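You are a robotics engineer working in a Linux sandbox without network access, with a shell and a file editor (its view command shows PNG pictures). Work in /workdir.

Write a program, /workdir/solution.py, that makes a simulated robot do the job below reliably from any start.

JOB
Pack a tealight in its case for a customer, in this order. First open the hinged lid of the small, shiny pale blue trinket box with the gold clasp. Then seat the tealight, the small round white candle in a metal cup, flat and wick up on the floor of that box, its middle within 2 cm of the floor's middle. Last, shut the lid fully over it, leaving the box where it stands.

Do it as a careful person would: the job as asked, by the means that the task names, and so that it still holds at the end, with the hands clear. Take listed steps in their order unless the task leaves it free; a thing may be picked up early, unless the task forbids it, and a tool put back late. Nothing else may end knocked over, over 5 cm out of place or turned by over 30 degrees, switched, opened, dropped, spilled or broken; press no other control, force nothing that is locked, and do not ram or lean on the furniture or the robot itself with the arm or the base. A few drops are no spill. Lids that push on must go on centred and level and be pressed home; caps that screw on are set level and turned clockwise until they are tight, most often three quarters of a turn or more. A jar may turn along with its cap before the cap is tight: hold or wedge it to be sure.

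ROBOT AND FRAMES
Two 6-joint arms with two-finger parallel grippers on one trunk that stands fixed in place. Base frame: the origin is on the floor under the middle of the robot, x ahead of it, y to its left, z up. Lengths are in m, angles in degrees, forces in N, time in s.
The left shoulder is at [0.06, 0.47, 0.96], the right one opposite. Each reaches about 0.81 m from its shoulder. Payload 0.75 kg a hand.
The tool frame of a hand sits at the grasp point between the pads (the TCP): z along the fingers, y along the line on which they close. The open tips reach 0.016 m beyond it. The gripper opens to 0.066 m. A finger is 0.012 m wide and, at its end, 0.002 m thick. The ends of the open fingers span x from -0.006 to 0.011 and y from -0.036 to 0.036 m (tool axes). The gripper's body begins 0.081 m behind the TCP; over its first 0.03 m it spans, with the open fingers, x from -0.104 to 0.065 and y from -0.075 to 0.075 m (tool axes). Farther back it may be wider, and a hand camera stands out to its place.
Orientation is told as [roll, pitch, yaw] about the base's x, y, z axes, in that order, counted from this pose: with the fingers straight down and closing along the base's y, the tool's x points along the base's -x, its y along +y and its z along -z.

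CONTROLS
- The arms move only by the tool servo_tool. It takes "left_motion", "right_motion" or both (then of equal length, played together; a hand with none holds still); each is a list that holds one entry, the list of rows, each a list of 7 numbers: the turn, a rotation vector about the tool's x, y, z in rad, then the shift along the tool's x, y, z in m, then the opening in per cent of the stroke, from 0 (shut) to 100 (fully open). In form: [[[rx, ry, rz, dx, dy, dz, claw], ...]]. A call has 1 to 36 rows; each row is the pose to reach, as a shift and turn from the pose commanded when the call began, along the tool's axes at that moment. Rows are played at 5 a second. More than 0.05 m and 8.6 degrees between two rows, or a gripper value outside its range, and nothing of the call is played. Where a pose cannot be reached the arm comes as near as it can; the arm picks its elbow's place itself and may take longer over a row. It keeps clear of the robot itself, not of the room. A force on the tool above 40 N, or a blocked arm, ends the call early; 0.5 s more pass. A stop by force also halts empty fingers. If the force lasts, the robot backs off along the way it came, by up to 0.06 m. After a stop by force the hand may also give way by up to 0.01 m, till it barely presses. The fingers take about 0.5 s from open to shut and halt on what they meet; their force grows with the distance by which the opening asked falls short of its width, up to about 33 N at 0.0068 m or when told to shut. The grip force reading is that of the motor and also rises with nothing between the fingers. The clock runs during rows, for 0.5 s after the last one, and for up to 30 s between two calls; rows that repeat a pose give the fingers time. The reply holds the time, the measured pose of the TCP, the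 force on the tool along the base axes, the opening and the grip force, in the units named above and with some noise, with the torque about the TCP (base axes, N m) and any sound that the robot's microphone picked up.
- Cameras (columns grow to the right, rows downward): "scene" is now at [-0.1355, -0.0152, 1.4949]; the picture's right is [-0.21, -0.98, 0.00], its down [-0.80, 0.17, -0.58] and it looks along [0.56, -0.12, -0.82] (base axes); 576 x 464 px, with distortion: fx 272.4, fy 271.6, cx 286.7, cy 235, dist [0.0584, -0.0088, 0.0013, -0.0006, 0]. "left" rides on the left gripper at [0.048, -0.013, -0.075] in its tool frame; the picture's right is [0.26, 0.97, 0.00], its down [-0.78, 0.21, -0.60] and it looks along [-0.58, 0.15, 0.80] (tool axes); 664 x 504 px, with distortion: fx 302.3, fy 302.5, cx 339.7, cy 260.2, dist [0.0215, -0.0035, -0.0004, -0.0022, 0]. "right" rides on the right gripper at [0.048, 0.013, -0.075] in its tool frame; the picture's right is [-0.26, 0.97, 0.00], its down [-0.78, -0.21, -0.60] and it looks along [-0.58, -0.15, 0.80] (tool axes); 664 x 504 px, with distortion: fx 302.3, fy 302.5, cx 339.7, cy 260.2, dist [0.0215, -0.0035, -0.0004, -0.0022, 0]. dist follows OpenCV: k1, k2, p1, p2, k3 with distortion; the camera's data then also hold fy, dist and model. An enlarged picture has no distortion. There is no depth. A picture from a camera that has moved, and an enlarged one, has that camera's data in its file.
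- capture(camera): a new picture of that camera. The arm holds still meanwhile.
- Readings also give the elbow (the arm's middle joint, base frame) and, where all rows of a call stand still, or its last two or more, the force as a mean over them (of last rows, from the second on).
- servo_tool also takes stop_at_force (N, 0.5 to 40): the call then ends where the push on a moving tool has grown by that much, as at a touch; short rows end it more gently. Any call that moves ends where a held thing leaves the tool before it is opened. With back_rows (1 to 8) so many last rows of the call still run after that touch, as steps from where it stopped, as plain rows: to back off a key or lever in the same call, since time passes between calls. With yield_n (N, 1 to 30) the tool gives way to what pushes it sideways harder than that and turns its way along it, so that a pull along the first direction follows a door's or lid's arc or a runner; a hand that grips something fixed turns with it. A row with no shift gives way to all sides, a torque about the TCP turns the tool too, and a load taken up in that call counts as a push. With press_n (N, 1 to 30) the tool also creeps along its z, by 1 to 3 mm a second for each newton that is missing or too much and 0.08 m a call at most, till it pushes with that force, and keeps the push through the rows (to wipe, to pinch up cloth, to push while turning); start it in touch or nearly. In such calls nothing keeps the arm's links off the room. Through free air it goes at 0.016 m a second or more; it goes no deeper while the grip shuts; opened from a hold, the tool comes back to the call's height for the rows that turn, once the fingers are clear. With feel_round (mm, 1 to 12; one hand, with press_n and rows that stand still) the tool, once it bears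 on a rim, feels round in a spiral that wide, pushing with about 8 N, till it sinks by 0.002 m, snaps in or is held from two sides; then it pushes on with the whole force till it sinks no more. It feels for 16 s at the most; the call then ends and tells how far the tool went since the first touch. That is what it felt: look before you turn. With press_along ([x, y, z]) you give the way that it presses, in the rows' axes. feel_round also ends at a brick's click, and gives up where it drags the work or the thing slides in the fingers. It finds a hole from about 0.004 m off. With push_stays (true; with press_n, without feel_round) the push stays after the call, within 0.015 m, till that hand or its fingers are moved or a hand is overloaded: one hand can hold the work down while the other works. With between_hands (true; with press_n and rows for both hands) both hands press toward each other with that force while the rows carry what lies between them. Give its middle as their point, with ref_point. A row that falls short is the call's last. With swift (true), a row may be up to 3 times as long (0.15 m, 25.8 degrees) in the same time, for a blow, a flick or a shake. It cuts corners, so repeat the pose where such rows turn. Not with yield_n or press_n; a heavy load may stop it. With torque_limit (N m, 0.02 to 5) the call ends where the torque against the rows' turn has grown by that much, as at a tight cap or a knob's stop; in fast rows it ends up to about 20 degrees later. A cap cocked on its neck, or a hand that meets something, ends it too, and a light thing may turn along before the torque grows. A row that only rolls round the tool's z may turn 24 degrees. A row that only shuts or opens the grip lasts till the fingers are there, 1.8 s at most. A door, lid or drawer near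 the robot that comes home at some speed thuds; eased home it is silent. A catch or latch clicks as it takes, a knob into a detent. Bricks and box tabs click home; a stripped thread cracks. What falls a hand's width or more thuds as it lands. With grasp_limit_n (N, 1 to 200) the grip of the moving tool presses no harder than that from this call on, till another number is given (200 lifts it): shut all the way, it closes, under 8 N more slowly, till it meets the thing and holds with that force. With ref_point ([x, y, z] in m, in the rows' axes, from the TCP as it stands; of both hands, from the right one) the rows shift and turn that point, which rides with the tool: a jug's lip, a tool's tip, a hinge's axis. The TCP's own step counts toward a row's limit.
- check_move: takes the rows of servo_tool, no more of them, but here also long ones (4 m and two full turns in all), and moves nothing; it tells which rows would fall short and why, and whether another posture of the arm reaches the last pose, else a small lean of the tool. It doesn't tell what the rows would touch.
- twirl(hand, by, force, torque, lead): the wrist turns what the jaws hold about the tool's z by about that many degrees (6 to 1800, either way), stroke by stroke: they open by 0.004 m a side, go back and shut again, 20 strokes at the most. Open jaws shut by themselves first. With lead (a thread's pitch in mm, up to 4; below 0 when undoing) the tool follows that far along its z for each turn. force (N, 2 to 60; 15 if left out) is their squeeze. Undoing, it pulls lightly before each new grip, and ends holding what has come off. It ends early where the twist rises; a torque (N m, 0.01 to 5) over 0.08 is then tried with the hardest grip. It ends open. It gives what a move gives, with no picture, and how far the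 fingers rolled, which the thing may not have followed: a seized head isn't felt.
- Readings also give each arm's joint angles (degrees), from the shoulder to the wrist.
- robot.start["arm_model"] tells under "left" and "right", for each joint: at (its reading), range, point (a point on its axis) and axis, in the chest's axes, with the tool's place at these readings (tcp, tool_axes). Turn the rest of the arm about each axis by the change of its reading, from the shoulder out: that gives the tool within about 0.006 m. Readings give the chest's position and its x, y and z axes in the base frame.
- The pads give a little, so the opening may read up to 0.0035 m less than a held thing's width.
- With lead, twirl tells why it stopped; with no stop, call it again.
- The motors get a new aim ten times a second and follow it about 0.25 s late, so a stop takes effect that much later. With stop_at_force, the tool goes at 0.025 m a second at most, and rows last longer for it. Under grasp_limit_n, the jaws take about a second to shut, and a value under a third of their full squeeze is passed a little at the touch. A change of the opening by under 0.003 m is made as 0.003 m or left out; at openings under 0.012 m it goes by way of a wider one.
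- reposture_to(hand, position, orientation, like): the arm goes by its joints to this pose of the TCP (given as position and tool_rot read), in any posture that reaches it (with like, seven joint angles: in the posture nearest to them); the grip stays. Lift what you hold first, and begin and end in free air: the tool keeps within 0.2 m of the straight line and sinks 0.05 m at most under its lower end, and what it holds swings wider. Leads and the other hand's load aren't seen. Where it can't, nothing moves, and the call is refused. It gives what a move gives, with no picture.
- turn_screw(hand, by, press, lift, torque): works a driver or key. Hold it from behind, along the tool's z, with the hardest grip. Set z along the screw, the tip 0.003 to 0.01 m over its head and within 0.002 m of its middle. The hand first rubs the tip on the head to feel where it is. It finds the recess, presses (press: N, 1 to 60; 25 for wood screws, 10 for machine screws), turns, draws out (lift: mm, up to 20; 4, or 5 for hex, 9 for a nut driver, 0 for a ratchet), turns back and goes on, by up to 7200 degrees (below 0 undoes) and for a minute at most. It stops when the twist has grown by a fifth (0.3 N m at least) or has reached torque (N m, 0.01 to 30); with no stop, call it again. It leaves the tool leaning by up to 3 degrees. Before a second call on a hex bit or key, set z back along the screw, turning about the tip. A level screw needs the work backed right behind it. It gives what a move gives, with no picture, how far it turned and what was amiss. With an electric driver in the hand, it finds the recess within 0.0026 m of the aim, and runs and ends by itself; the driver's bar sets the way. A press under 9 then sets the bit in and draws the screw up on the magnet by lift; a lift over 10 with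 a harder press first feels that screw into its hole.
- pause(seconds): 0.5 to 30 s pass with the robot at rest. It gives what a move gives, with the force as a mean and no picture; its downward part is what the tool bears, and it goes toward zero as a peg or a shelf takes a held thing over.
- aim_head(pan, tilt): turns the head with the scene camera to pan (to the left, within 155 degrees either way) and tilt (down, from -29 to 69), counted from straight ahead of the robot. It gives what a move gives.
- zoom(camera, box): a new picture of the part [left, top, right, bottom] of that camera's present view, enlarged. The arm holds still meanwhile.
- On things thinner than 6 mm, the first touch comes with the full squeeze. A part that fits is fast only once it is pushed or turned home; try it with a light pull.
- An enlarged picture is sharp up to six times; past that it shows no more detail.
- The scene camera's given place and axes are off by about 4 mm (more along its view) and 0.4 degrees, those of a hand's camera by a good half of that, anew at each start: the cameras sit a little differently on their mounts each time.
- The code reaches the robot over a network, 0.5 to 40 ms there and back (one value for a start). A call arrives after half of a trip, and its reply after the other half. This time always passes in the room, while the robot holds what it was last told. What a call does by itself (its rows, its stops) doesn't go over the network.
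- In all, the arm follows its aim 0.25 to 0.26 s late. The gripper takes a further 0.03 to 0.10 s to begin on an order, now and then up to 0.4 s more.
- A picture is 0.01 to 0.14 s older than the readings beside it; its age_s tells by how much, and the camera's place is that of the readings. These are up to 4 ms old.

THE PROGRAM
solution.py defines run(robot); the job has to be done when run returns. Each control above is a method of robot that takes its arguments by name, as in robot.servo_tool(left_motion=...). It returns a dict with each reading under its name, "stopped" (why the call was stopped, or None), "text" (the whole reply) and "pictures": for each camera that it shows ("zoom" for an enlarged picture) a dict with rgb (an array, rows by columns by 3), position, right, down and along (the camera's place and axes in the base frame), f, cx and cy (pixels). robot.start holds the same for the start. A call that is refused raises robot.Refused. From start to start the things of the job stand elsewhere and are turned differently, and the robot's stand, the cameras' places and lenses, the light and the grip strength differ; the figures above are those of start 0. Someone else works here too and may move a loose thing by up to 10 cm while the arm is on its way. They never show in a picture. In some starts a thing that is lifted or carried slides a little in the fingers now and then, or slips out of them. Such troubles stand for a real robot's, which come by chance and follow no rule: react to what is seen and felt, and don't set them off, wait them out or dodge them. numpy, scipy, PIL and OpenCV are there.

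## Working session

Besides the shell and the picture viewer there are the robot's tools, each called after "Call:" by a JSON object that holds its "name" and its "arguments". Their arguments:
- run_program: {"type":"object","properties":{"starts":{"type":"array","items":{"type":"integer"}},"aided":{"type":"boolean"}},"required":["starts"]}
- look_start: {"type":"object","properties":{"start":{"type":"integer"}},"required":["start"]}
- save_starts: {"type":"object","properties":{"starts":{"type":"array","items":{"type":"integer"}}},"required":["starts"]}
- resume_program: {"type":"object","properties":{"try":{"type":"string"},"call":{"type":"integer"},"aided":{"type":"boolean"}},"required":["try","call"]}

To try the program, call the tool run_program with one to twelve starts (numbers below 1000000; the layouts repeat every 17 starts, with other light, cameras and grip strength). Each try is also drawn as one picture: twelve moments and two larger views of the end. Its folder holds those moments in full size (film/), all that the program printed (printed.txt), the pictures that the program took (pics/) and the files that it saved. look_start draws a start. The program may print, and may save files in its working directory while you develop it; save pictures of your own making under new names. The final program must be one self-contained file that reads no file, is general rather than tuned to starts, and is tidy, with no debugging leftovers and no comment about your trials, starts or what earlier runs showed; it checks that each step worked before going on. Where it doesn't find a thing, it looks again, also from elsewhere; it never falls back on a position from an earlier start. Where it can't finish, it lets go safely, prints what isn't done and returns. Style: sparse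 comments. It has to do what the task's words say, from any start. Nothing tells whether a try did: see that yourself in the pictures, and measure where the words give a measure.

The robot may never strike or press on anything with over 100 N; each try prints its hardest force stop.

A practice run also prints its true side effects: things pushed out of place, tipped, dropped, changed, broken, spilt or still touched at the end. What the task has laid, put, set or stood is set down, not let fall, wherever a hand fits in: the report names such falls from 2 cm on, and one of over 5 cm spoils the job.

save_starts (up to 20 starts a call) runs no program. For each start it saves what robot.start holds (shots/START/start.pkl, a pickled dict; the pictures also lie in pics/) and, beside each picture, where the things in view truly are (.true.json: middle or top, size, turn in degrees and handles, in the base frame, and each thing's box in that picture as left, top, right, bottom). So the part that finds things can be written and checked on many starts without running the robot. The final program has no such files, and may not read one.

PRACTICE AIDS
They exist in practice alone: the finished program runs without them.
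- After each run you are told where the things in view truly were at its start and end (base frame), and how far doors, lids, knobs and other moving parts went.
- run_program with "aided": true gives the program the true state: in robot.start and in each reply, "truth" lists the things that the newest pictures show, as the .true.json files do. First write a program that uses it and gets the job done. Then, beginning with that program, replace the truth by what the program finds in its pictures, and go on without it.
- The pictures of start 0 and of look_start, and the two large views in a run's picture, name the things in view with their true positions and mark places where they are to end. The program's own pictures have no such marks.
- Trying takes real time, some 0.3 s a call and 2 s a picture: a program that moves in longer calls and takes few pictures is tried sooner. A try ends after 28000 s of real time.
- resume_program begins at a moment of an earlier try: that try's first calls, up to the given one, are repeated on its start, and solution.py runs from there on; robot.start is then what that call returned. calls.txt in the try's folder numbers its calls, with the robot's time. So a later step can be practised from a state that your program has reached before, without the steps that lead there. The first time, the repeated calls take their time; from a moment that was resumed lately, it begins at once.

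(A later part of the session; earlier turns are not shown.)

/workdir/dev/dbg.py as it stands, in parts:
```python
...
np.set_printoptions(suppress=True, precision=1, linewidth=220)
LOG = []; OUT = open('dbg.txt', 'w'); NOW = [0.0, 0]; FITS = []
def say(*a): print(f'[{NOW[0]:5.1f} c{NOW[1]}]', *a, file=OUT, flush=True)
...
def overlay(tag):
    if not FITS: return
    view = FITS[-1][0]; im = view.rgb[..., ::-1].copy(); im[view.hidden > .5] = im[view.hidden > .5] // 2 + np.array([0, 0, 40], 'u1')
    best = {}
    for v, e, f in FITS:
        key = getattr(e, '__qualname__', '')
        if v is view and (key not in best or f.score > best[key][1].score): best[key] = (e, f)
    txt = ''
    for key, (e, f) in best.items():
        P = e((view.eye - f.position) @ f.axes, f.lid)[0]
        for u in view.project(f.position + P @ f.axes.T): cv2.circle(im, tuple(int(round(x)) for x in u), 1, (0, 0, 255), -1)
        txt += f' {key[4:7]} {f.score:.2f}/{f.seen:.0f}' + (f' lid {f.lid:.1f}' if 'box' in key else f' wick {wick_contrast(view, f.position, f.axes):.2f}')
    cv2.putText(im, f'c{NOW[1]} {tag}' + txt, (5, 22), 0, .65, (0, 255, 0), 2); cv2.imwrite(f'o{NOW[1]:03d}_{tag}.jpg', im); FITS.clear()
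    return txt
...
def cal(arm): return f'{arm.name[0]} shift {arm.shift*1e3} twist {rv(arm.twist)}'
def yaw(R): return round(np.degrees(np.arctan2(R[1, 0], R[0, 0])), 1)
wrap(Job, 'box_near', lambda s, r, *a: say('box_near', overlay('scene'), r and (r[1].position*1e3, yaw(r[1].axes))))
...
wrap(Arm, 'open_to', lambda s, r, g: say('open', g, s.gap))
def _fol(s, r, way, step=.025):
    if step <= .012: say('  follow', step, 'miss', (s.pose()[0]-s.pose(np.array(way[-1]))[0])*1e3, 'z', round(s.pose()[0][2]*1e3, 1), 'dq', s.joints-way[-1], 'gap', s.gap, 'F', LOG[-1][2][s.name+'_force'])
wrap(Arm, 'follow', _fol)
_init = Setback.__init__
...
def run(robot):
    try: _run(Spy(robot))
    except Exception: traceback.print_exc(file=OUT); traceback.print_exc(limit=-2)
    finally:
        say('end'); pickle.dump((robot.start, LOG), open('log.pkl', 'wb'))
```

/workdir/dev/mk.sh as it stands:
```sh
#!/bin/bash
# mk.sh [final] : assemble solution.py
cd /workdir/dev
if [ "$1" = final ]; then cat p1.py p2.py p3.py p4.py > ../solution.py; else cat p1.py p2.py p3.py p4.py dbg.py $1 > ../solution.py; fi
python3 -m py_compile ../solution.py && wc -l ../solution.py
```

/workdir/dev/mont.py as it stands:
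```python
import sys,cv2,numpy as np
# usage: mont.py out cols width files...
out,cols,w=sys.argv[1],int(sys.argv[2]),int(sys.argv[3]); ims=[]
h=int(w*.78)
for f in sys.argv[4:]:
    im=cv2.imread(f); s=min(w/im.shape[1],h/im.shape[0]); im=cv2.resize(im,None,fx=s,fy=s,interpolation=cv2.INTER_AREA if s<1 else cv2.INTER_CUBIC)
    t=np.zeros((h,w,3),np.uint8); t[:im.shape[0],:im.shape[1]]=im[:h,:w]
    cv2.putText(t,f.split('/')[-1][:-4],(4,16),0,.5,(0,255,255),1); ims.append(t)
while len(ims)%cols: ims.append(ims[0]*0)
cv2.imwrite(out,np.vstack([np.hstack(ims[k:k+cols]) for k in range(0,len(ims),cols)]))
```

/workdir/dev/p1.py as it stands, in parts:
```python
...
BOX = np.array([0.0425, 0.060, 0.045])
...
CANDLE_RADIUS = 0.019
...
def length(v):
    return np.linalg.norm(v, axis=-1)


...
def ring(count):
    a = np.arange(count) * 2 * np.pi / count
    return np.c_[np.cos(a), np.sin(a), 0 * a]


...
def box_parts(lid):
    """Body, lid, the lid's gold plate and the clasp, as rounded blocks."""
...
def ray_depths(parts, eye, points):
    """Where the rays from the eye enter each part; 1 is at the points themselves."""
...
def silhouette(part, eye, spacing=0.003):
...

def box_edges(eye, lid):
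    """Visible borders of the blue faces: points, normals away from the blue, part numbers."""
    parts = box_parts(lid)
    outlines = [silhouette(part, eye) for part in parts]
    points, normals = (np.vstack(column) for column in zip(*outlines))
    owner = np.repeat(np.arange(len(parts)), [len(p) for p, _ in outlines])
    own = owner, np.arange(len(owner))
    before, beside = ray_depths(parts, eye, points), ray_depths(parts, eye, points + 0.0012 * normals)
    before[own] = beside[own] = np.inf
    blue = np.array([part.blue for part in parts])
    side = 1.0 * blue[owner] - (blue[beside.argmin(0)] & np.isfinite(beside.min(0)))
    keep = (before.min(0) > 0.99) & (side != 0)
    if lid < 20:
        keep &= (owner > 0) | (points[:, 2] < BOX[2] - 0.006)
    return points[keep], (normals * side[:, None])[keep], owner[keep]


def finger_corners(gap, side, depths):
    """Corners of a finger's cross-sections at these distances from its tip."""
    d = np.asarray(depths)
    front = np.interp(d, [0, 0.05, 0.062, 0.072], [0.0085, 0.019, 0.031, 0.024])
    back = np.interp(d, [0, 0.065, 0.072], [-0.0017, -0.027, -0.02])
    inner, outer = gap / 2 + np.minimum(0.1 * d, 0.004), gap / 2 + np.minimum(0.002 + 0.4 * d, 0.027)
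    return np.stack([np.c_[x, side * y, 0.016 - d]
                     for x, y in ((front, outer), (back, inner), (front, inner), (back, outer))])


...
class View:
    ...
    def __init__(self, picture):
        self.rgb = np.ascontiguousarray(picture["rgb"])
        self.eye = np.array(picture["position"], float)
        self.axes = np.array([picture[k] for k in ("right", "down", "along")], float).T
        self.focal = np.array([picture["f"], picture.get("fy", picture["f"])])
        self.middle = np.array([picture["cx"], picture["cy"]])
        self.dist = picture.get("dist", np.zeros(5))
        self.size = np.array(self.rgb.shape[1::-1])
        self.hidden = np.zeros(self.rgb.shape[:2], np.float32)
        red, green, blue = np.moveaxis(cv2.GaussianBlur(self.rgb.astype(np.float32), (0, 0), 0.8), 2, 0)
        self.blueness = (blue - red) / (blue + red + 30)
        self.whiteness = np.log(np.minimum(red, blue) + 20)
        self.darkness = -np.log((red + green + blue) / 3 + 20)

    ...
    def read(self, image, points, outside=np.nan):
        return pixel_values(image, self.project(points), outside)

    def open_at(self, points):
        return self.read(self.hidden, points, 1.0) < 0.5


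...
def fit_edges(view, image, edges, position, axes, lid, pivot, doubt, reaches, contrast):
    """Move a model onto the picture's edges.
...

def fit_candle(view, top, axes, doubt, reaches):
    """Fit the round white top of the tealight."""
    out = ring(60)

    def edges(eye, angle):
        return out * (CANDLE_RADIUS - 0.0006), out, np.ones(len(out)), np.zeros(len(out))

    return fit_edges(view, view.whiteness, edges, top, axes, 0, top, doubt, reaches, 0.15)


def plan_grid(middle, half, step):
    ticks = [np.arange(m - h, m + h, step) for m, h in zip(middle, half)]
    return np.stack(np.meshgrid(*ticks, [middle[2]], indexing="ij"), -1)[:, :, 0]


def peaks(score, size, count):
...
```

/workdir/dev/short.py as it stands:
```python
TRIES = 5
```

View /tmp/m.png

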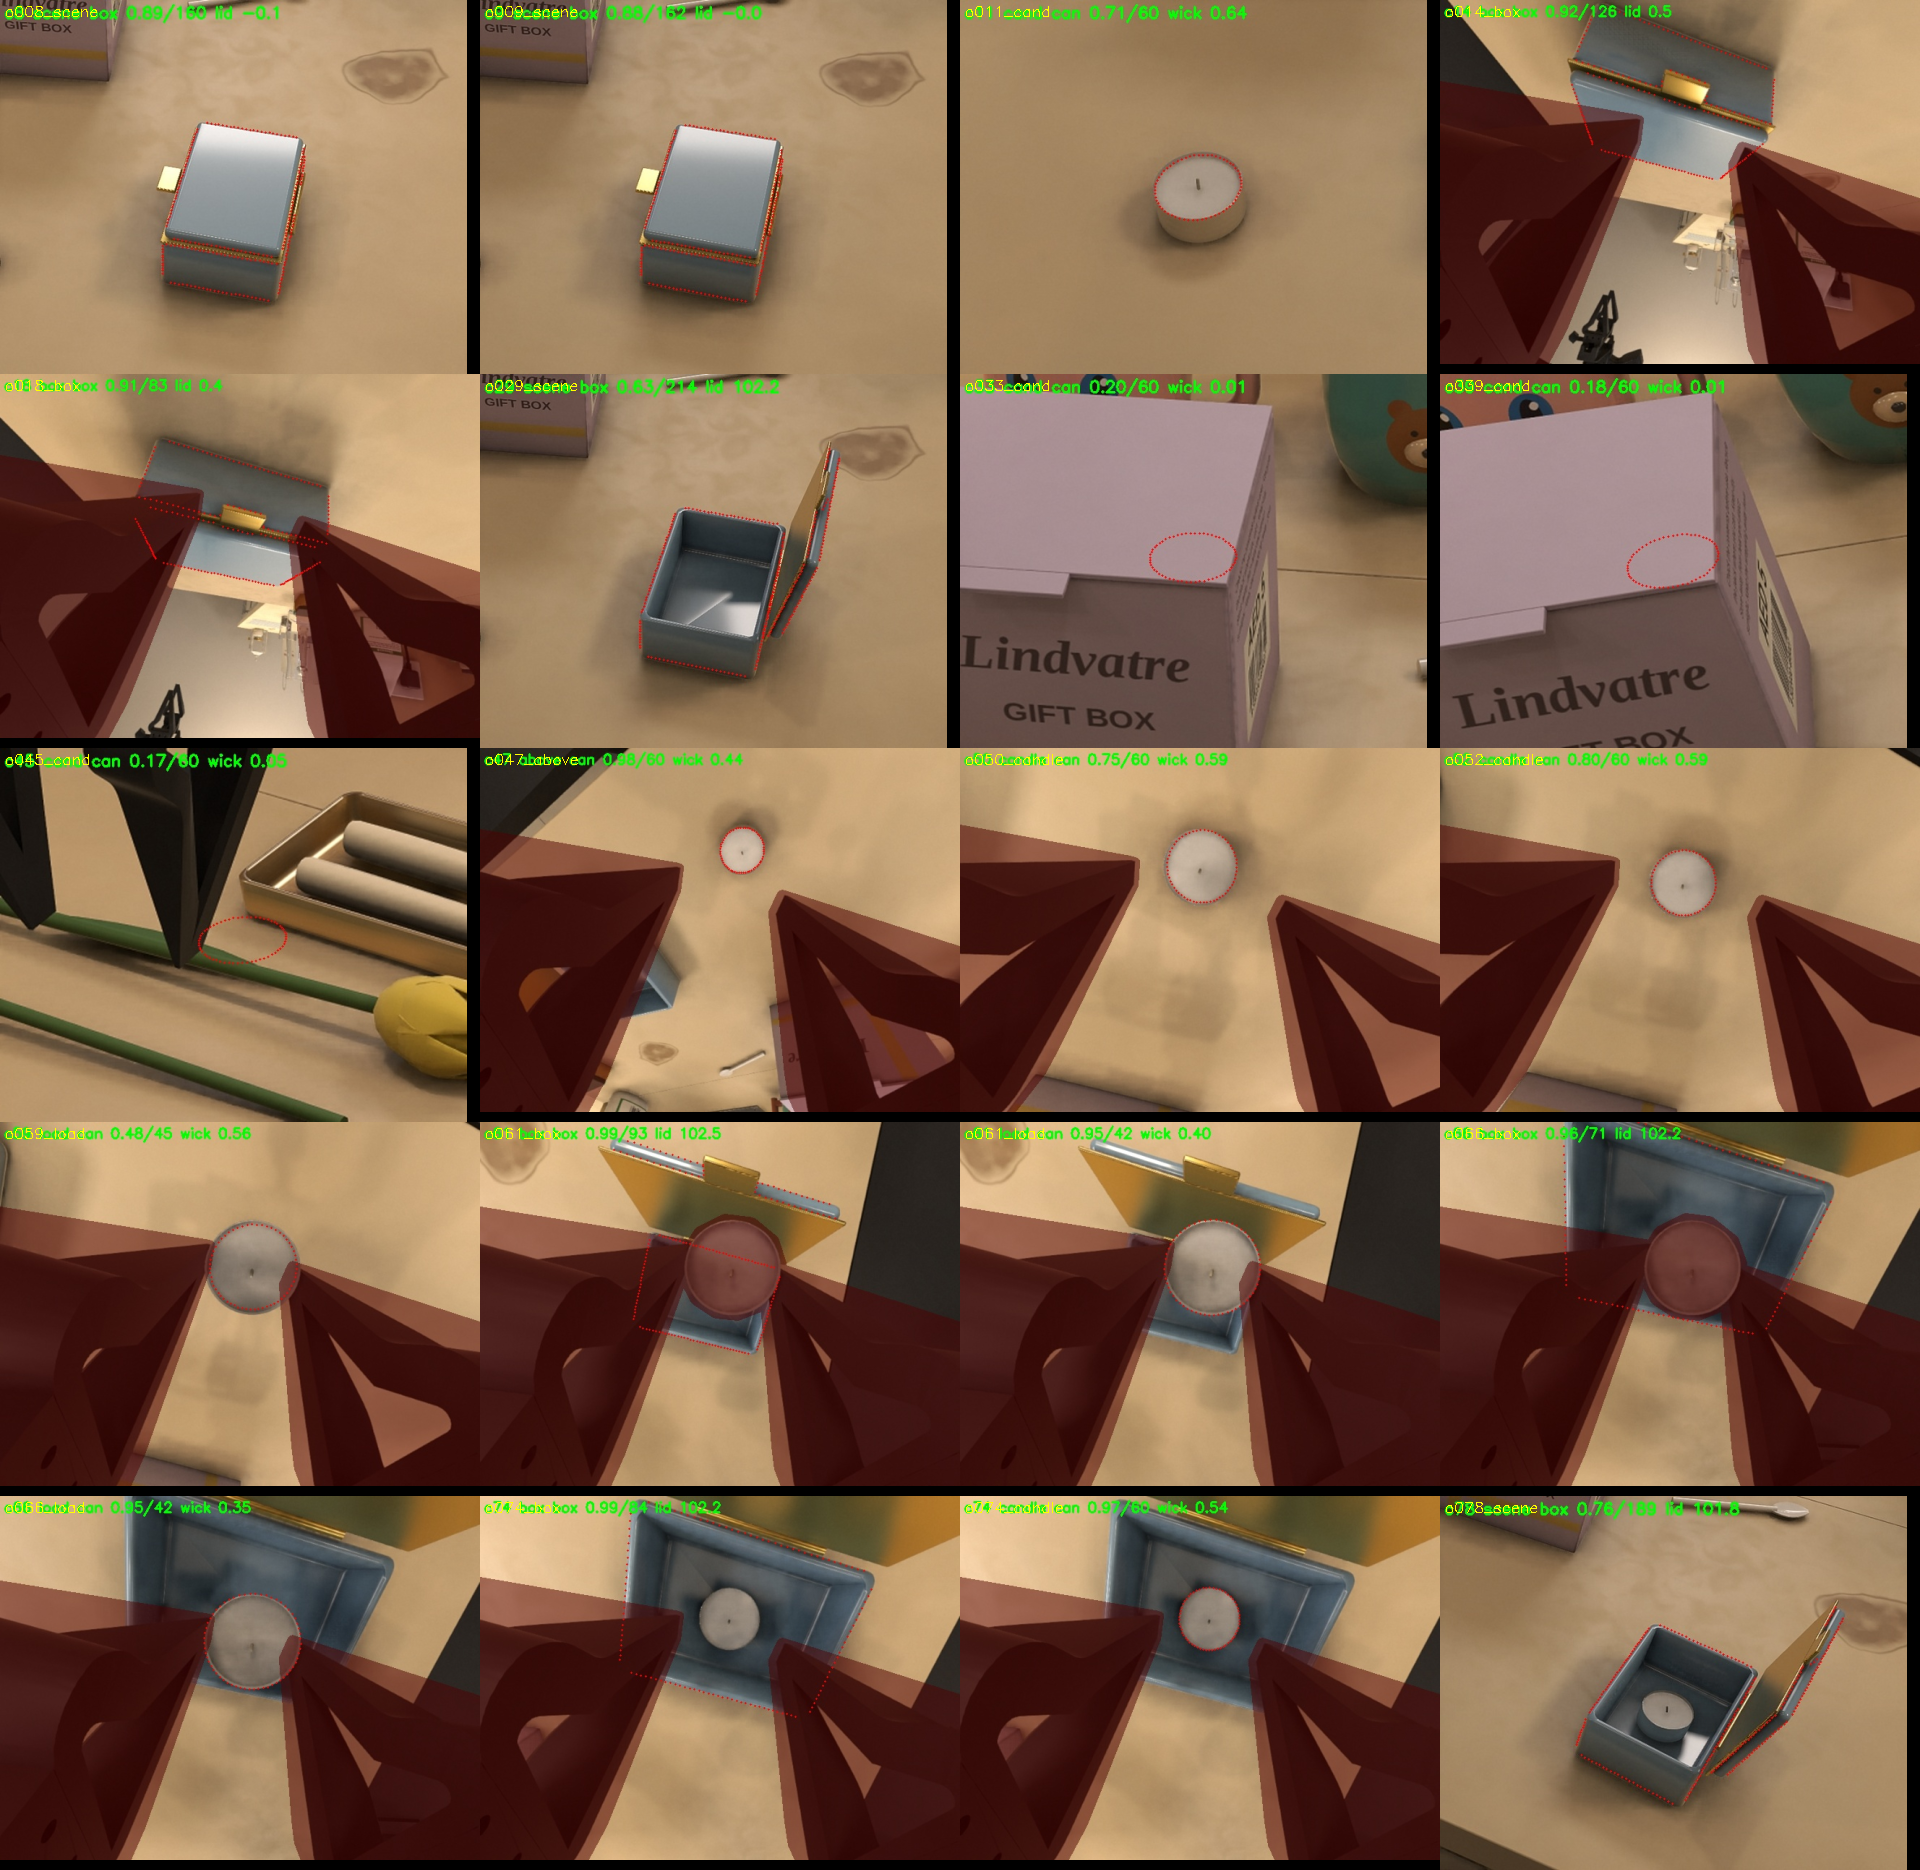

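```bash
cd /workdir/runs/008_start11; python3 ../../dev/mont.py /tmp/m.png 3 520 o080* o082* o088* o090* o096* o098*
```

```text
(no output)
```

View /tmp/m.png

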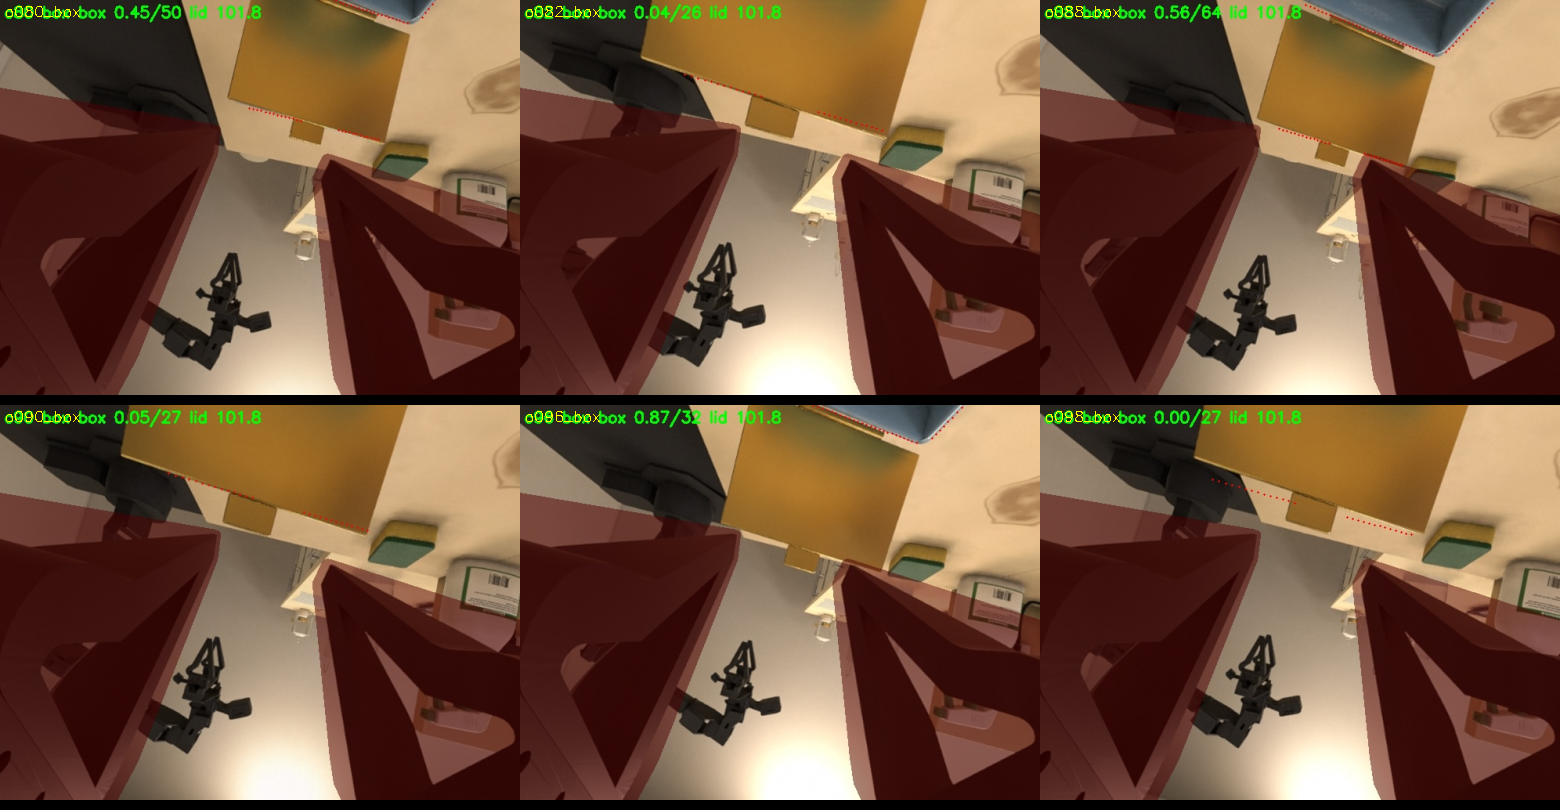

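```bash
cd /workdir/dev; python3 - <<'E'
s=open('p1.py').read()
a=s.index("def box_edges"); b=s.index("def finger_corners")
s=s[:a]+'''def box_edges(eye, lid):
    """Visible borders between blue, background and gold: points, normals away from the bluer side, parts."""
    parts = box_parts(lid)
    outlines = [silhouette(part, eye) for part in parts]
    points, normals = (np.vstack(column) for column in zip(*outlines))
    owner = np.repeat(np.arange(len(parts)), [len(p) for p, _ in outlines])
    own = owner, np.arange(len(owner))
    inside, on, beside = (ray_depths(parts, eye, points + step * normals) for step in (-0.001, 0, 0.0012))
    inside[own], on[own], beside[own] = np.minimum(inside[own], 1), np.inf, np.inf
    blue = np.array([1 if part.blue else -1 for part in parts])
    side = np.sign(blue[inside.argmin(0)] - blue[beside.argmin(0)] * np.isfinite(beside.min(0)))
    keep = (on.min(0) > 0.99) & (side != 0)
    if lid < 20:
        keep &= (owner > 0) | (points[:, 2] < BOX[2] - 0.006)
    return points[keep], (normals * side[:, None])[keep], owner[keep]


'''+s[b:]
a=s.index("def fit_candle"); b=s.index("def plan_grid")
s=s[:a]+'''def fit_candle(view, top, axes, doubt, reaches):
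    """Fit the rim of the tealight, where the colour of its wax ends."""
    out = ring(60)
    wax = np.median(view.colours(top + 0.008 * out), 0)
    change = view.logs - wax
    shade = change.mean(2, keepdims=True)
    likeness = -length(change - 0.85 * shade)

    def edges(eye, angle):
        return out * CANDLE_RADIUS, out, np.ones(len(out)), np.zeros(len(out))

    return fit_edges(view, likeness, edges, top, axes, 0, top, doubt, reaches, 0.06)


'''+s[b:]
s=s.replace('''        red, green, blue = np.moveaxis(cv2.GaussianBlur(self.rgb.astype(np.float32), (0, 0), 0.8), 2, 0)
''','''        smooth = cv2.GaussianBlur(self.rgb.astype(np.float32), (0, 0), 0.8)
        red, green, blue = np.moveaxis(smooth, 2, 0)
        self.logs = np.log(smooth + 20)
''')
s=s.replace('''    def open_at(''','''    def colours(self, points):
        return np.stack([self.read(self.logs[..., c], points, 0) for c in range(3)], -1)

    def open_at(''')
open('p1.py','w').write(s)
s=open('dbg.py').read()
s=s.replace("LOG = [];","LOG = []; MOVES = []; SAVED = [];")
s=s.replace("    best = {}\n","    best = {}\n    SAVED.append((tag, NOW[1], {k: getattr(view, k) for k in ('rgb', 'eye', 'axes', 'focal', 'middle', 'dist')}, view.hidden > .5, [(getattr(e, '__qualname__', ''), tuple(f)) for v, e, f in FITS if v is view]))\n")
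s=s.replace("def _fol(s, r, way, step=.025):\n","def _fol(s, r, way, step=.025):\n    MOVES.append((s.name, NOW[1], step, r, s.aim.copy(), s.joints.copy(), np.array(way[-1]), s.opening))\n")
s=s.replace("pickle.dump((robot.start, LOG), open('log.pkl', 'wb'))","pickle.dump((robot.start, LOG), open('log.pkl', 'wb')); pickle.dump((MOVES, SAVED), open('dbg.pkl', 'wb'))")
s=s.replace("cv2.putText(im, f'c{NOW[1]} {tag}' + txt, (5, 22)","cv2.putText(im, txt, (5, im.shape[0] - 10)")
s=s.replace("return round(np.degrees(np.arctan2(R[1, 0], R[0, 0])), 1)","return round(float(np.degrees(np.arctan2(R[1, 0], R[0, 0]))), 1)")
open('dbg.py','w').write(s)
E
bash mk.sh short.py
```

```text
1165 ../solution.py
```

Call:
{"name": "run_program", "arguments": {"starts": [11,15,12], "aided": true}}

```text
start 11: the program ran to its end; ended at 136 s after 72 calls; force stops 0; side effects: none; picture: runs/009_start11/film.png
truly, at the start (base frame, m): blue trinket box lid middle [0.384, 0.009, 0.971], turned to -0.0 degrees (shut 0.0, open 105.0); tealight middle [0.332, 0.195, 0.928], turned -13.0 degrees; blue trinket box middle [0.384, 0.009, 0.942], turned 173.0 degrees; purple gift box lid middle [0.599, 0.202, 1.036], turned to 0.1 degrees (shut 0.0, open 115.0); gift box middle [0.605, 0.202, 0.977], turned -90.0 degrees; sponge middle [0.57, -0.3, 0.936]; water jug middle [0.65, -0.56, 1.005], turned 110.0 degrees; spray bottle trigger middle [0.693, -0.33, 1.145], turned to -0.0 degrees (shut 0.0, open 20.0); orange-handled panda mug middle [0.617, 0.377, 0.96], turned -90.0 degrees
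truly, at the end (base frame, m): blue trinket box lid middle [0.385, -0.003, 0.971], turned to -0.0 degrees (shut 0.0, open 105.0); sponge middle [0.57, -0.3, 0.936]; orange-handled panda mug middle [0.617, 0.377, 0.96], turned -90.0 degrees; water jug middle [0.65, -0.56, 1.005], turned 110.0 degrees; artificial tulip middle [0.586, 0.766, 0.935], turned -90.0 degrees; spray bottle trigger middle [0.693, -0.33, 1.145], turned to -0.0 degrees (shut 0.0, open 20.0); purple gift box lid middle [0.599, 0.202, 1.036], turned to 0.1 degrees (shut 0.0, open 115.0)
truly, parts that move: blue trinket box lid turns from 0 (shut) to 105 (open) degrees: -0 at the start, -0 to 96.7 on the way, -0 at the end; purple gift box lid turns from 0 (shut) to 115 (open) degrees: 0.1 at the start, 0.1 to 0.1 on the way, 0.1 at the end; spray bottle trigger turns from 0 (shut) to 20 (open) degrees: -0 at the start, -0 to -0 on the way, -0 at the end
The tealight is packed and the lid is shut.

start 15: the program ran to its end; ended at 143 s after 76 calls; force stops 0; side effects: none; picture: runs/009_start15/film.png
truly, at the start (base frame, m): blue trinket box lid middle [0.362, 0.062, 0.971], turned to -0.0 degrees (shut 0.0, open 105.0); tealight middle [0.316, 0.325, 0.928], turned 131.0 degrees; trinket blue top [0.362, 0.062, 0.925], turned -69.0 degrees; purple gift box lid middle [0.58, 0.22, 1.036], turned to 0.1 degrees (shut 0.0, open 115.0); blue trinket box middle [0.362, 0.062, 0.942], turned -69.0 degrees; gift box middle [0.586, 0.22, 0.977], turned -90.0 degrees; orange-handled panda mug middle [0.598, 0.395, 0.96], turned -90.0 degrees; water jug middle [0.7, -0.51, 1.005], turned 110.0 degrees; sponge middle [0.62, -0.25, 0.936]
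truly, at the end (base frame, m): blue trinket box lid middle [0.362, 0.059, 0.971], turned to -0.0 degrees (shut 0.0, open 105.0); orange-handled panda mug middle [0.598, 0.395, 0.96], turned -90.0 degrees; purple gift box lid middle [0.58, 0.22, 1.036], turned to 0.1 degrees (shut 0.0, open 115.0); gift box middle [0.586, 0.22, 0.977], turned -90.0 degrees; water jug middle [0.7, -0.51, 1.005], turned 110.0 degrees
truly, parts that move: blue trinket box lid turns from 0 (shut) to 105 (open) degrees: -0 at the start, -0 to 105 on the way, -0 at the end; purple gift box lid turns from 0 (shut) to 115 (open) degrees: 0.1 at the start, 0.1 to 0.1 on the way, 0.1 at the end
Setback: the left arm was stopped: stopped in row 17 (left hand): the held thing left the tool; the commanded pose is now the measured one.
The tealight is packed and the lid is shut.

start 12: the program ran to its end; ended at 141 s after 74 calls; force stops 0; side effects: none; picture: runs/009_start12/film.png
truly, at the start (base frame, m): blue trinket box lid middle [0.375, -0.08, 0.971], turned to -0.0 degrees (shut 0.0, open 105.0); tealight middle [0.328, 0.115, 0.928], turned -98.0 degrees; blue trinket box middle [0.375, -0.08, 0.942], turned -158.0 degrees; artificial tulip middle [0.586, 0.716, 0.935], turned -90.0 degrees; orange-handled panda mug middle [0.581, 0.295, 0.96], turned -90.0 degrees; purple gift box lid middle [0.563, 0.12, 1.036], turned to 0.1 degrees (shut 0.0, open 115.0); taper candle middle [0.661, 0.552, 0.931], turned 4.0 degrees; sponge middle [0.57, -0.35, 0.936]
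truly, at the end (base frame, m): blue trinket box lid middle [0.377, -0.085, 0.971], turned to -0.0 degrees (shut 0.0, open 105.0); tealight middle [0.377, -0.089, 0.933], turned -39.0 degrees; trinket blue top [0.377, -0.085, 0.925], turned -158.0 degrees; sponge middle [0.57, -0.35, 0.936]; artificial tulip middle [0.586, 0.716, 0.935], turned -90.0 degrees; orange-handled panda mug middle [0.581, 0.295, 0.96], turned -90.0 degrees; spray bottle trigger middle [0.693, -0.38, 1.145], turned to -0.0 degrees (shut 0.0, open 20.0); water jug middle [0.65, -0.61, 1.005], turned 110.0 degrees; taper candle middle [0.661, 0.552, 0.931], turned 4.0 degrees
truly, parts that move: blue trinket box lid turns from 0 (shut) to 105 (open) degrees: -0 at the start, -0 to 99.6 on the way, -0 at the end; purple gift box lid turns from 0 (shut) to 115 (open) degrees: 0.1 at the start, 0.1 to 0.1 on the way, 0.1 at the end; spray bottle trigger turns from 0 (shut) to 20 (open) degrees: -0 at the start, -0 to -0 on the way, -0 at the end
The tealight is packed and the lid is shut.
```

```bash
cd /workdir/runs; for r in 009_start11 009_start15 009_start12; do echo == $r; grep -v "follow 0.012" $r/dbg.txt | cut -c1-190; done
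```

```text
== 009_start11
[  1.2 c1] open 0.066 0.0659
[  2.4 c2] open 0.066 0.0659
[  6.0 c8] box_near  box 0.73/246 lid 0.1 (array([390.5,   7.1, 920. ]), 82.5)
[  6.0 c9] box_near  box 0.74/246 lid -0.0 (array([390.6,   7. , 920. ]), 82.5)
[  6.0 c11] candle_in True  can 0.94/60 wick 0.69 [340.3 195.  920. ]
[ 11.6 c12] open 0.046 0.0461
[ 17.0 c14] sight_box 1  box 0.92/134 lid 0.5 12.3 l shift [ 8.8 -2.6  8.2] twist [-0.9 -2.6 -2.5]
[ 23.7 c17] sight_box 0  box 0.87/91 lid 0.4 2.2 l shift [ 8.4 -2.4  6.1] twist [-0.8 -2.5 -2.5]
[ 23.7 c17] PLAN left 2 [ 35.7  42.1  46.6   0.    3.6 180. ] stretch 0.569
[ 31.4 c22] grip left 0.0238 6.8
[ 37.6 c24] open 0.042 0.0418
[ 40.3 c26] open 0.046 0.0461
[ 46.3 c29] box_near  box 0.54/266 lid 97.3 (array([389.8,  -8.5, 920. ]), 82.2)
[ 46.3 c31] candle_in True  can 0.94/60 wick 0.70 [340.3 195.  920. ]
[ 51.0 c32] open 0.066 0.0659
[ 57.3 c35] sight_candle 1  can 0.98/60 wick 0.59 9.3 [342.1 200.2 920. ] rel [200.3  75.4   0. ] l shift [ 8.4 -2.4 -1.4] twist [-0.8 -2.5 -2.5]
[ 62.8 c37] sight_candle 0  can 0.98/60 wick 0.60 1.1 [342.2 200.7 920. ] rel [200.8  75.4   0. ] l shift [ 8.4 -2.4 -0.4] twist [-0.8 -2.5 -2.5]
[ 62.8 c37] PLAN left 0 [ 22.  -14.9   0.1   0.1   0.    0. ] stretch 0.461
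[ 68.8 c40] grip left 0.0374 12.8
[ 70.1 c42] sight_load  can 0.95/43 wick 0.34 (array([ 5.7,  0.8, 12.6]), array([ 14.9,  -2.6, -55.3])) gap 0.0371
[ 76.2 c44] sight_load  can 0.95/43 wick 0.37 (array([ 5.9,  0.8, 11.9]), array([ 15.6,  -4.2, -55. ])) gap 0.0371
[ 76.2 c44] sight_box 1  box 0.78/180 lid 97.1 7.1 l shift [ 4.8 -2.   5.7] twist [ 0.8  2.8 -2.4]
[ 81.9 c46] sight_load  can 0.95/43 wick 0.59 (array([ 5.9,  0.9, 11.7]), array([ 15.6,  -5.5, -54.9])) gap 0.0371
[ 81.9 c46] sight_box 0  box 0.71/124 lid 97.5 5.0 l shift [ 4.9 -3.2  0.8] twist [ 0.7  2.7 -2. ]
[ 81.9 c46] PLAN left 8 [ 81.9 -11.2  -0.2   5.3  -0.5  -0.9] stretch 0.581
[ 86.5 c49]   follow 0.005 miss [-0.6  0.2  4.7] z 947.2 dq [ 0.  -0.5  0.1 -0.1  0.1  0.2] gap 0.0371 F [-0.2, 2.7, 6.4]
[ 87.8 c50] open 0.046 0.0461
[ 89.7 c52] sight_box 0  box 0.73/131 lid 97.4 0.5 l shift [ 5.1 -3.   0.4] twist [ 0.6  2.7 -1.9]
[ 89.7 c52] sight_candle 0  can 0.98/60 wick 0.53 2.3 [390.2 -10.3 925. ] rel [-1.8 -0.7  5. ] l shift [ 5.1 -3.   0.4] twist [ 0.6  2.7 -1.9]
[ 91.0 c53] open 0.046 0.0461
[ 97.2 c56] box_near  box 0.55/266 lid 97.3 (array([389.7,  -8.5, 920. ]), 82.3)
[107.7 c58] sight_box 1  box 0.67/154 lid 97.7 11.9 l shift [ 6.8 -4.7 12. ] twist [-0.2 -1.2 -2.1]
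[113.5 c60] sight_box 0  box 0.67/102 lid 97.5 1.9 l shift [ 7.  -4.6 10.2] twist [-0.2 -1.3 -2.1]
[113.5 c60] PLAN left 2 [ 35.1  40.8  45.6  -0.1   0.5 180. ] stretch 0.571
[121.2 c65] grip left 0.0238 7.1
[126.2 c66] !! servo_tool None ['heard: thud']
[127.9 c67] open 0.042 0.0418
[130.2 c69] open 0.046 0.0461
[136.2 c72] box_near  box 0.72/245 lid 0.2 (array([391.4,  -5.7, 920. ]), 83.9)
[136.2 c72] end
== 009_start15
[  1.2 c1] open 0.066 0.066
[  2.4 c2] open 0.066 0.066
[  5.8 c8] box_near  box 0.94/242 lid 0.5 (array([367.9,  58.7, 920. ]), -158.9)
[  5.8 c9] box_near  box 0.94/242 lid 0.5 (array([367.8,  58.7, 920. ]), -158.9)
[  5.8 c11] candle_in True  can 0.97/60 wick 0.84 [320.8 324.7 920. ]
[ 11.6 c12] open 0.046 0.046
[ 19.2 c14] sight_box 1  box 0.86/127 lid 0.7 5.1 l shift [ 2.7 -4.3  0.3] twist [ 0.5  0.3 -4.3]
[ 25.9 c17] sight_box 0  box 0.81/83 lid 0.9 1.1 l shift [ 2.2 -4.2 -0.6] twist [ 0.4  0.2 -4.3]
[ 25.9 c17] PLAN left 2 [ 31.   35.5  39.6  -0.6  -1.1 180. ] stretch 0.571
[ 33.4 c22] grip left 0.0236 6.8
[ 37.5 c23] !! servo_tool stopped in row 17 (left hand): the held thing left the tool; the commanded pose is now the measured one []
[ 37.5 c23] SETBACK the left arm was stopped: stopped in row 17 (left hand): the held thing left the tool; the commanded pose is now the measured one
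[ 39.0 c24] open 0.046 0.0458
[ 45.0 c27] box_near  box 0.71/243 lid 103.6 (array([373.1,  57.8, 920. ]), -158.4)
[ 45.0 c29] candle_in True  can 0.97/60 wick 0.84 [320.7 324.7 920. ]
[ 49.6 c30] open 0.066 0.066
[ 55.0 c32] sight_candle 1  can 0.97/60 wick 0.35 4.9 [317.1 321.8 920. ] rel [ -45.  -266.1    0. ] l shift [ 2.2 -4.2 -2.3] twist [ 0.4  0.2 -4.3]
[ 61.4 c35] sight_candle 0  can 0.90/60 wick 0.36 0.8 [317.5 321.8 920. ] rel [ -45.3 -266.     0. ] l shift [ 2.2 -4.2 -3. ] twist [ 0.4  0.2 -4.3]
[ 61.4 c35] PLAN left 0 [-93.5 -10.5   0.1   0.2   0.    0. ] stretch 0.381
[ 68.9 c40] grip left 0.0368 11.9
[ 70.2 c42] sight_load  can 0.95/40 wick 0.32 (array([ 3.1, -0.7, 12.4]), array([  9.6,   1.9, -56.5])) gap 0.0368
[ 76.8 c44] sight_load  can 0.95/40 wick 0.33 (array([ 3.1, -0.8, 12. ]), array([ 10.2,   2.6, -56.3])) gap 0.0368
[ 76.8 c44] sight_box 1  box 0.78/192 lid 103.0 3.2 l shift [ 3.8 -6.1 -1. ] twist [-0.   2.8 -5.2]
[ 83.5 c47] sight_load  can 0.95/41 wick 0.59 (array([ 2.6, -1. , 16.3]), array([ 10. ,   3.3, -56.3])) gap 0.0368
[ 83.5 c47] sight_box 0  box 0.58/127 lid 103.6 4.8 l shift [ 5.9 -5.8 -5.3] twist [-0.1  1.9 -5.4]
[ 83.5 c47] PLAN left 2 [-158.   -10.3    1.3   -1.2    1.4   -0.8] stretch 0.562
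[ 90.1 c52]   follow 0.005 miss [ 1.7 -0.2  3.3] z 949.5 dq [ 0.1  0.  -0.6  0.2  0.4  0.3] gap 0.0368 F [10.0, -16.0, 7.1]
[ 91.2 c53] open 0.046 0.0458
[ 93.1 c55] sight_box 0  box 0.67/134 lid 103.7 0.5 l shift [ 6.3 -6.  -5.1] twist [ 0.   1.6 -5.2]
[ 93.1 c55] sight_candle 0  can 0.92/60 wick 0.56 4.3 [377.1  57.  925. ] rel [-3.5  2.3  5. ] l shift [ 6.3 -6.  -5.1] twist [ 0.   1.6 -5.2]
[ 94.4 c56] open 0.046 0.0458
[105.1 c60] box_near  box 0.70/243 lid 103.5 (array([373.1,  57.8, 920. ]), -158.4)
[114.4 c62] sight_box 1  box 0.79/190 lid 103.8 6.2 l shift [ 4.1 -5.   0.6] twist [-0.2 -0.4 -4.9]
[120.2 c64] sight_box 0  box 0.74/99 lid 103.9 1.5 l shift [ 5.4 -4.3  0.2] twist [-0.5 -0.8 -5.1]
[120.2 c64] PLAN left 2 [ 31.5  35.9  40.    0.1  -0.8 180. ] stretch 0.571
[127.9 c69] grip left 0.0238 6.7
[132.8 c70] !! servo_tool None ['heard: thud']
[134.2 c71] open 0.042 0.0416
[136.6 c73] open 0.046 0.0458
[142.7 c76] box_near  box 0.94/241 lid 0.5 (array([367.9,  55.9, 920. ]), -160.1)
[142.7 c76] end
== 009_start12
[  1.2 c1] open 0.066 0.0661
[  2.3 c2] open 0.066 0.0661
[  6.0 c8] box_near  box 0.90/216 lid 0.9 (array([368.4, -85.3, 920. ]), 112.1)
[  6.0 c9] box_near  box 0.79/216 lid 2.5 (array([367.1, -84.7, 920. ]), 112.1)
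[  6.0 c11] candle_in True  can 0.97/60 wick 0.75 [324.4 107.5 920. ]
[ 11.7 c12] open 0.046 0.0461
[ 18.9 c14] sight_box 1  box 0.86/135 lid 2.4 14.0 r shift [ -5.1 -12.5   3.6] twist [ 2.1  1.7 -1.9]
[ 24.7 c16] sight_box 0  box 0.90/90 lid 2.7 0.4 r shift [ -5.3 -12.2   3.7] twist [ 2.2  1.6 -1.9]
[ 24.7 c16] PLAN right 2 [ -1.6 -11.8 -22.6  -2.2  -0.2 180. ] stretch 0.576
[ 32.1 c21] grip right 0.0238 4.3
[ 38.4 c23] open 0.042 0.0418
[ 40.8 c25] open 0.046 0.0458
[ 46.8 c28] box_near  box 0.52/263 lid 99.5 (array([370.3, -88.7, 920. ]), 110.4)
[ 46.8 c30] candle_in True  can 0.97/60 wick 0.76 [324.4 107.5 920. ]
[ 56.5 c32] sight_candle 1  can 0.98/60 wick 0.65 14.2 [331.3 118.5 920. ] rel [207.8 -35.7   0. ] l shift [0.  0.  5.8] twist [0. 0. 0.]
[ 62.9 c35] sight_candle 0  can 0.96/60 wick 0.60 2.0 [330.6 119.5 920. ] rel [209.  -35.5   0. ] l shift [0.  0.  7.3] twist [0. 0. 0.]
[ 62.9 c35] PLAN left 0 [-128.1   24.4   -0.     0.2    0.     0. ] stretch 0.472
[ 70.5 c40] grip left 0.0368 12.1
[ 71.8 c42] sight_load  can 0.95/37 wick 0.57 (array([ 1.9,  0.2, 12.8]), array([-26. ,  -0.1, -51.1])) gap 0.0368
[ 77.8 c44] sight_load  can 0.92/38 wick 0.76 (array([ 1.4,  0.1, 13.5]), array([-26.1,  -0.8, -51. ])) gap 0.0368
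[ 77.8 c44] sight_box 1  box 0.96/119 lid 99.7 8.5 l shift [-7.6  2.7  4.8] twist [ 4.2 -3.4 -2.9]
[ 83.5 c46] sight_load  can 0.87/38 wick 0.63 (array([ 1.5,  0.1, 13.4]), array([-25.9,  -0.7, -51.1])) gap 0.0368
[ 83.5 c46] sight_box 0  box 0.93/71 lid 99.1 3.8 l shift [-8.8  0.5  2. ] twist [ 4.3 -2.4 -2.5]
[ 83.5 c46] PLAN left 16 [-67.7  23.3   2.7   4.9  -1.5  -0.9] stretch 0.592
[ 89.8 c51]   follow 0.005 miss [ 0.2 -0.2  3.9] z 948.4 dq [ 0.  -0.5  0.2 -0.  -0.3  0.1] gap 0.0368 F [-1.4, 2.4, 5.2]
[ 91.1 c52] open 0.046 0.0458
[ 93.0 c54] sight_box 0  box 0.83/118 lid 99.5 0.3 l shift [-8.9  0.7  1.7] twist [ 4.4 -2.2 -2.5]
[ 93.0 c54] sight_candle 0  can 0.98/60 wick 0.66 2.6 [369.4 -90.7 925. ] rel [-1.6  1.5  5. ] l shift [-8.9  0.7  1.7] twist [ 4.4 -2.2 -2.5]
[ 94.3 c55] open 0.046 0.0458
[100.8 c58] box_near  box 0.61/263 lid 98.8 (array([371.5, -90.4, 920. ]), 111.3)
[108.9 c60] sight_box 1  box 0.79/210 lid 99.5 7.8 r shift [ -8.  -12.5  11. ] twist [ 1.2 -0.7 -1. ]
[114.6 c62] sight_box 0  box 0.88/154 lid 98.4 8.1 r shift [-7.1 -8.5  4. ] twist [ 1.3 -0.3 -1. ]
[120.2 c64] sight_box 0  box 0.86/171 lid 98.4 2.2 r shift [-7.1 -8.3  1.8] twist [ 1.2 -0.  -1.1]
[120.2 c64] PLAN right 1 [ -2.4 -19.3 -35.8  -1.2  -0.4 180. ] stretch 0.574
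[126.0 c67] grip right 0.0238 5.7
[132.3 c69] open 0.042 0.0418
[134.5 c71] open 0.046 0.0458
[140.5 c74] box_near  box 0.78/216 lid 2.5 (array([369.3, -89.8, 920. ]), 111.8)
[140.5 c74] end
```

```bash
cd /workdir/runs; python3 ../dev/mont.py /tmp/m.png 4 470 009_start11/o009* 009_start11/o029* 009_start11/o058* 009_start11/o060* 009_start12/o009* 009_start12/o028* 009_start12/o060* 009_start12/o062* 009_start15/o047_box* 009_start15/o047_load* 009_start15/o062* 009_start12/o046_box*
python3 - <<'E'
import pickle,numpy as np
np.set_printoptions(suppress=True,precision=2,linewidth=200)
M,_=pickle.load(open('009_start11/dbg.pkl','rb'))
last=None
for n,c,step,h,aim,j,goal,op in M[:22]:
    print(c,step,h,'slack',j-aim,'err',j-goal,'moved',None if last is None else (j-last).round(1)); last=j
E
```

```text
13 0.025 [0 1 0 0 0 1] slack [-0.08  0.16  0.65  0.72  0.08 -0.34] err [-0.23 -0.04  0.15  0.42 -0.22  0.06] moved None
15 0.025 [0 1 1 1 0 1] slack [ 0.12  0.18  0.02  0.17  0.05 -0.11] err [ 0.23  0.02  0.47  0.52 -0.03  0.23] moved [ 0.   0.   4.3  1.9 -1.7  3.5]
16 0.025 [ 0 -1  0  0 -1  0] slack [0.15 0.28 0.73 0.64 0.05 0.13] err [ 0.03  0.12  0.07 -0.08 -0.03 -0.27] moved [-0.2  0.1 -0.4 -0.6  0.  -0.5]
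18 0.012 [0 1 0 0 0 0] slack [ 0.11  0.32  0.69  0.52  0.54 -0.15] err [-0.04  0.14 -0.03 -0.07  0.49 -0.28] moved [-2.6  3.2 -1.6  0.4 -2.2 -1.5]
19 0.012 [-1  0 -1  1  0  1] slack [ 0.01  2.34  0.49  0.11  0.64 -0.1 ] err [-0.14  0.14 -0.23 -0.07  0.09  0.02] moved [-0.1  0.  -0.2  0.  -0.4  0.3]
20 0.012 [ 1  0  1  1  0 -1] slack [-0.14  2.48 -0.21  0.04  0.43  0.  ] err [ 0.06  0.14 -0.23 -0.07 -0.21  0.12] moved [ 0.2  0.   0.   0.  -0.3  0.1]
21 0.012 [0 0 1 1 1 0] slack [ 0.17  2.43  0.16 -0.02 -0.26  0.17] err [ 0.06 -0.06  0.37 -0.07  0.19  0.32] moved [ 0.  -0.2  0.6  0.   0.4  0.2]
23 0.012 [0 1 0 1 0 0] slack [0.28 0.24 0.84 0.46 0.41 0.26] err [ 0.11 -0.08  0.14  0.49 -0.02  0.1 ] moved [ -8.5  10.9 -31.3  -1.8   6.8 -15.8]
25 0.015 [1 0 0 0 1 0] slack [-0.26  2.66  0.89  0.62 -0.2   0.15] err [-0.12  0.23  0.2   0.1   0.06 -0.02] moved [ 1.2 -2.  -0.8 -0.3  3.5 -0.8]
27 0.04 [1 0 1 1 1 0] slack [-0.04  1.46 -0.28 -0.02 -0.15  0.17] err [ 0.1  -0.97 -0.44 -0.    0.11 -0.  ] moved [ 47.9 -50.4  35.9  34.7  40.2 -56.3]
33 0.025 [0 1 1 0 0 0] slack [-0.04  0.2  -0.2   0.11  0.33 -0.07] err [-0.21 -0.11 -0.36 -0.41 -0.11 -0.24] moved [-36.6  31.8   4.6 -15.9 -26.7 -53.3]
34 0.025 [1 1 1 1 1 1] slack [-0.05  0.39 -0.46  0.07  0.04  0.07] err [ 0.09  0.19 -0.26  0.09  0.29  0.16] moved [0.3 0.3 0.1 0.5 0.4 0.4]
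36 0.025 [1 0 0 1 1 0] slack [-0.07  2.1   0.59 -0.04 -0.19  0.09] err [-0.02 -0.32 -0.06 -0.11 -0.23  0.22] moved [ 0.3 -1.  -0.5  0.2  0.6  0.1]
38 0.012 [1 1 1 0 0 1] slack [-0.05  0.15 -0.31  0.18  0.52 -0.13] err [ 0.03 -0.24  0.15  0.12  0.19 -0.2 ] moved [ 0.1  2.4  5.1  0.  -6.4  1.5]
39 0.012 [-1  1  0  0  0  1] slack [-0.05  0.31  0.44  0.2   0.51 -0.13] err [ 0.03  0.16 -0.15  0.02 -0.01  0.  ] moved [ 0.   0.4 -0.3 -0.1 -0.2  0.2]
41 0.015 [-1  0  0  1  1  0] slack [ 0.05  2.38  0.48 -0.21 -0.03  0.4 ] err [ 0.12  0.27  0.04 -0.22  0.15  0.31] moved [ 0.1 -2.2 -4.5  0.   6.8 -1.5]
43 0.025 [0 1 0 1 0 0] slack [ 0.1   0.24  0.82 -0.14  0.34  0.28] err [ 0.14 -0.07  0.39 -0.1  -0.17  0.19] moved [-19.2  15.6 -40.3   5.9  -8.3 -82.3]
45 0.025 [1 1 0 1 1 1] slack [-0.04  0.41  0.88  0.03 -0.4  -0.15] err [ 0.01  0.17  0.06  0.17 -0.21 -0.02] moved [ 2.1 12.5 -8.9  2.9  9.8  2.3]
47 0.012 [0 1 1 1 0 0] slack [ 0.16  0.27  0.63 -0.03 -0.24  0.18] err [ 0.08 -0.14  0.94 -0.05 -0.58 -0.13] moved [ 0.   1.8  2.9  0.  -1.7 -0.2]
48 0.012 [ 0  1  0 -1  1  1] slack [ 0.24  0.32  1.12 -0.03 -0.58 -0.18] err [ 0.08  0.06  0.24 -0.05 -0.18 -0.03] moved [ 0.   0.2 -0.7  0.   0.4  0.1]
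49 0.005 [0 1 1 1 0 1] slack [ 0.22 -0.21  0.57 -0.16 -0.17  0.04] err [ 0.01 -0.53  0.12 -0.13  0.07  0.22] moved [-0.1  1.3  0.4  0.  -0.4  0.3]
51 0.015 [1 0 0 0 1 0] slack [-0.02  2.56  0.6   0.01 -0.    0.15] err [ 0.02  0.46 -0.52 -0.19  0.58 -0.  ] moved [ 0.1 -4.1 -2.1 -0.3  1.8 -0.3]
```

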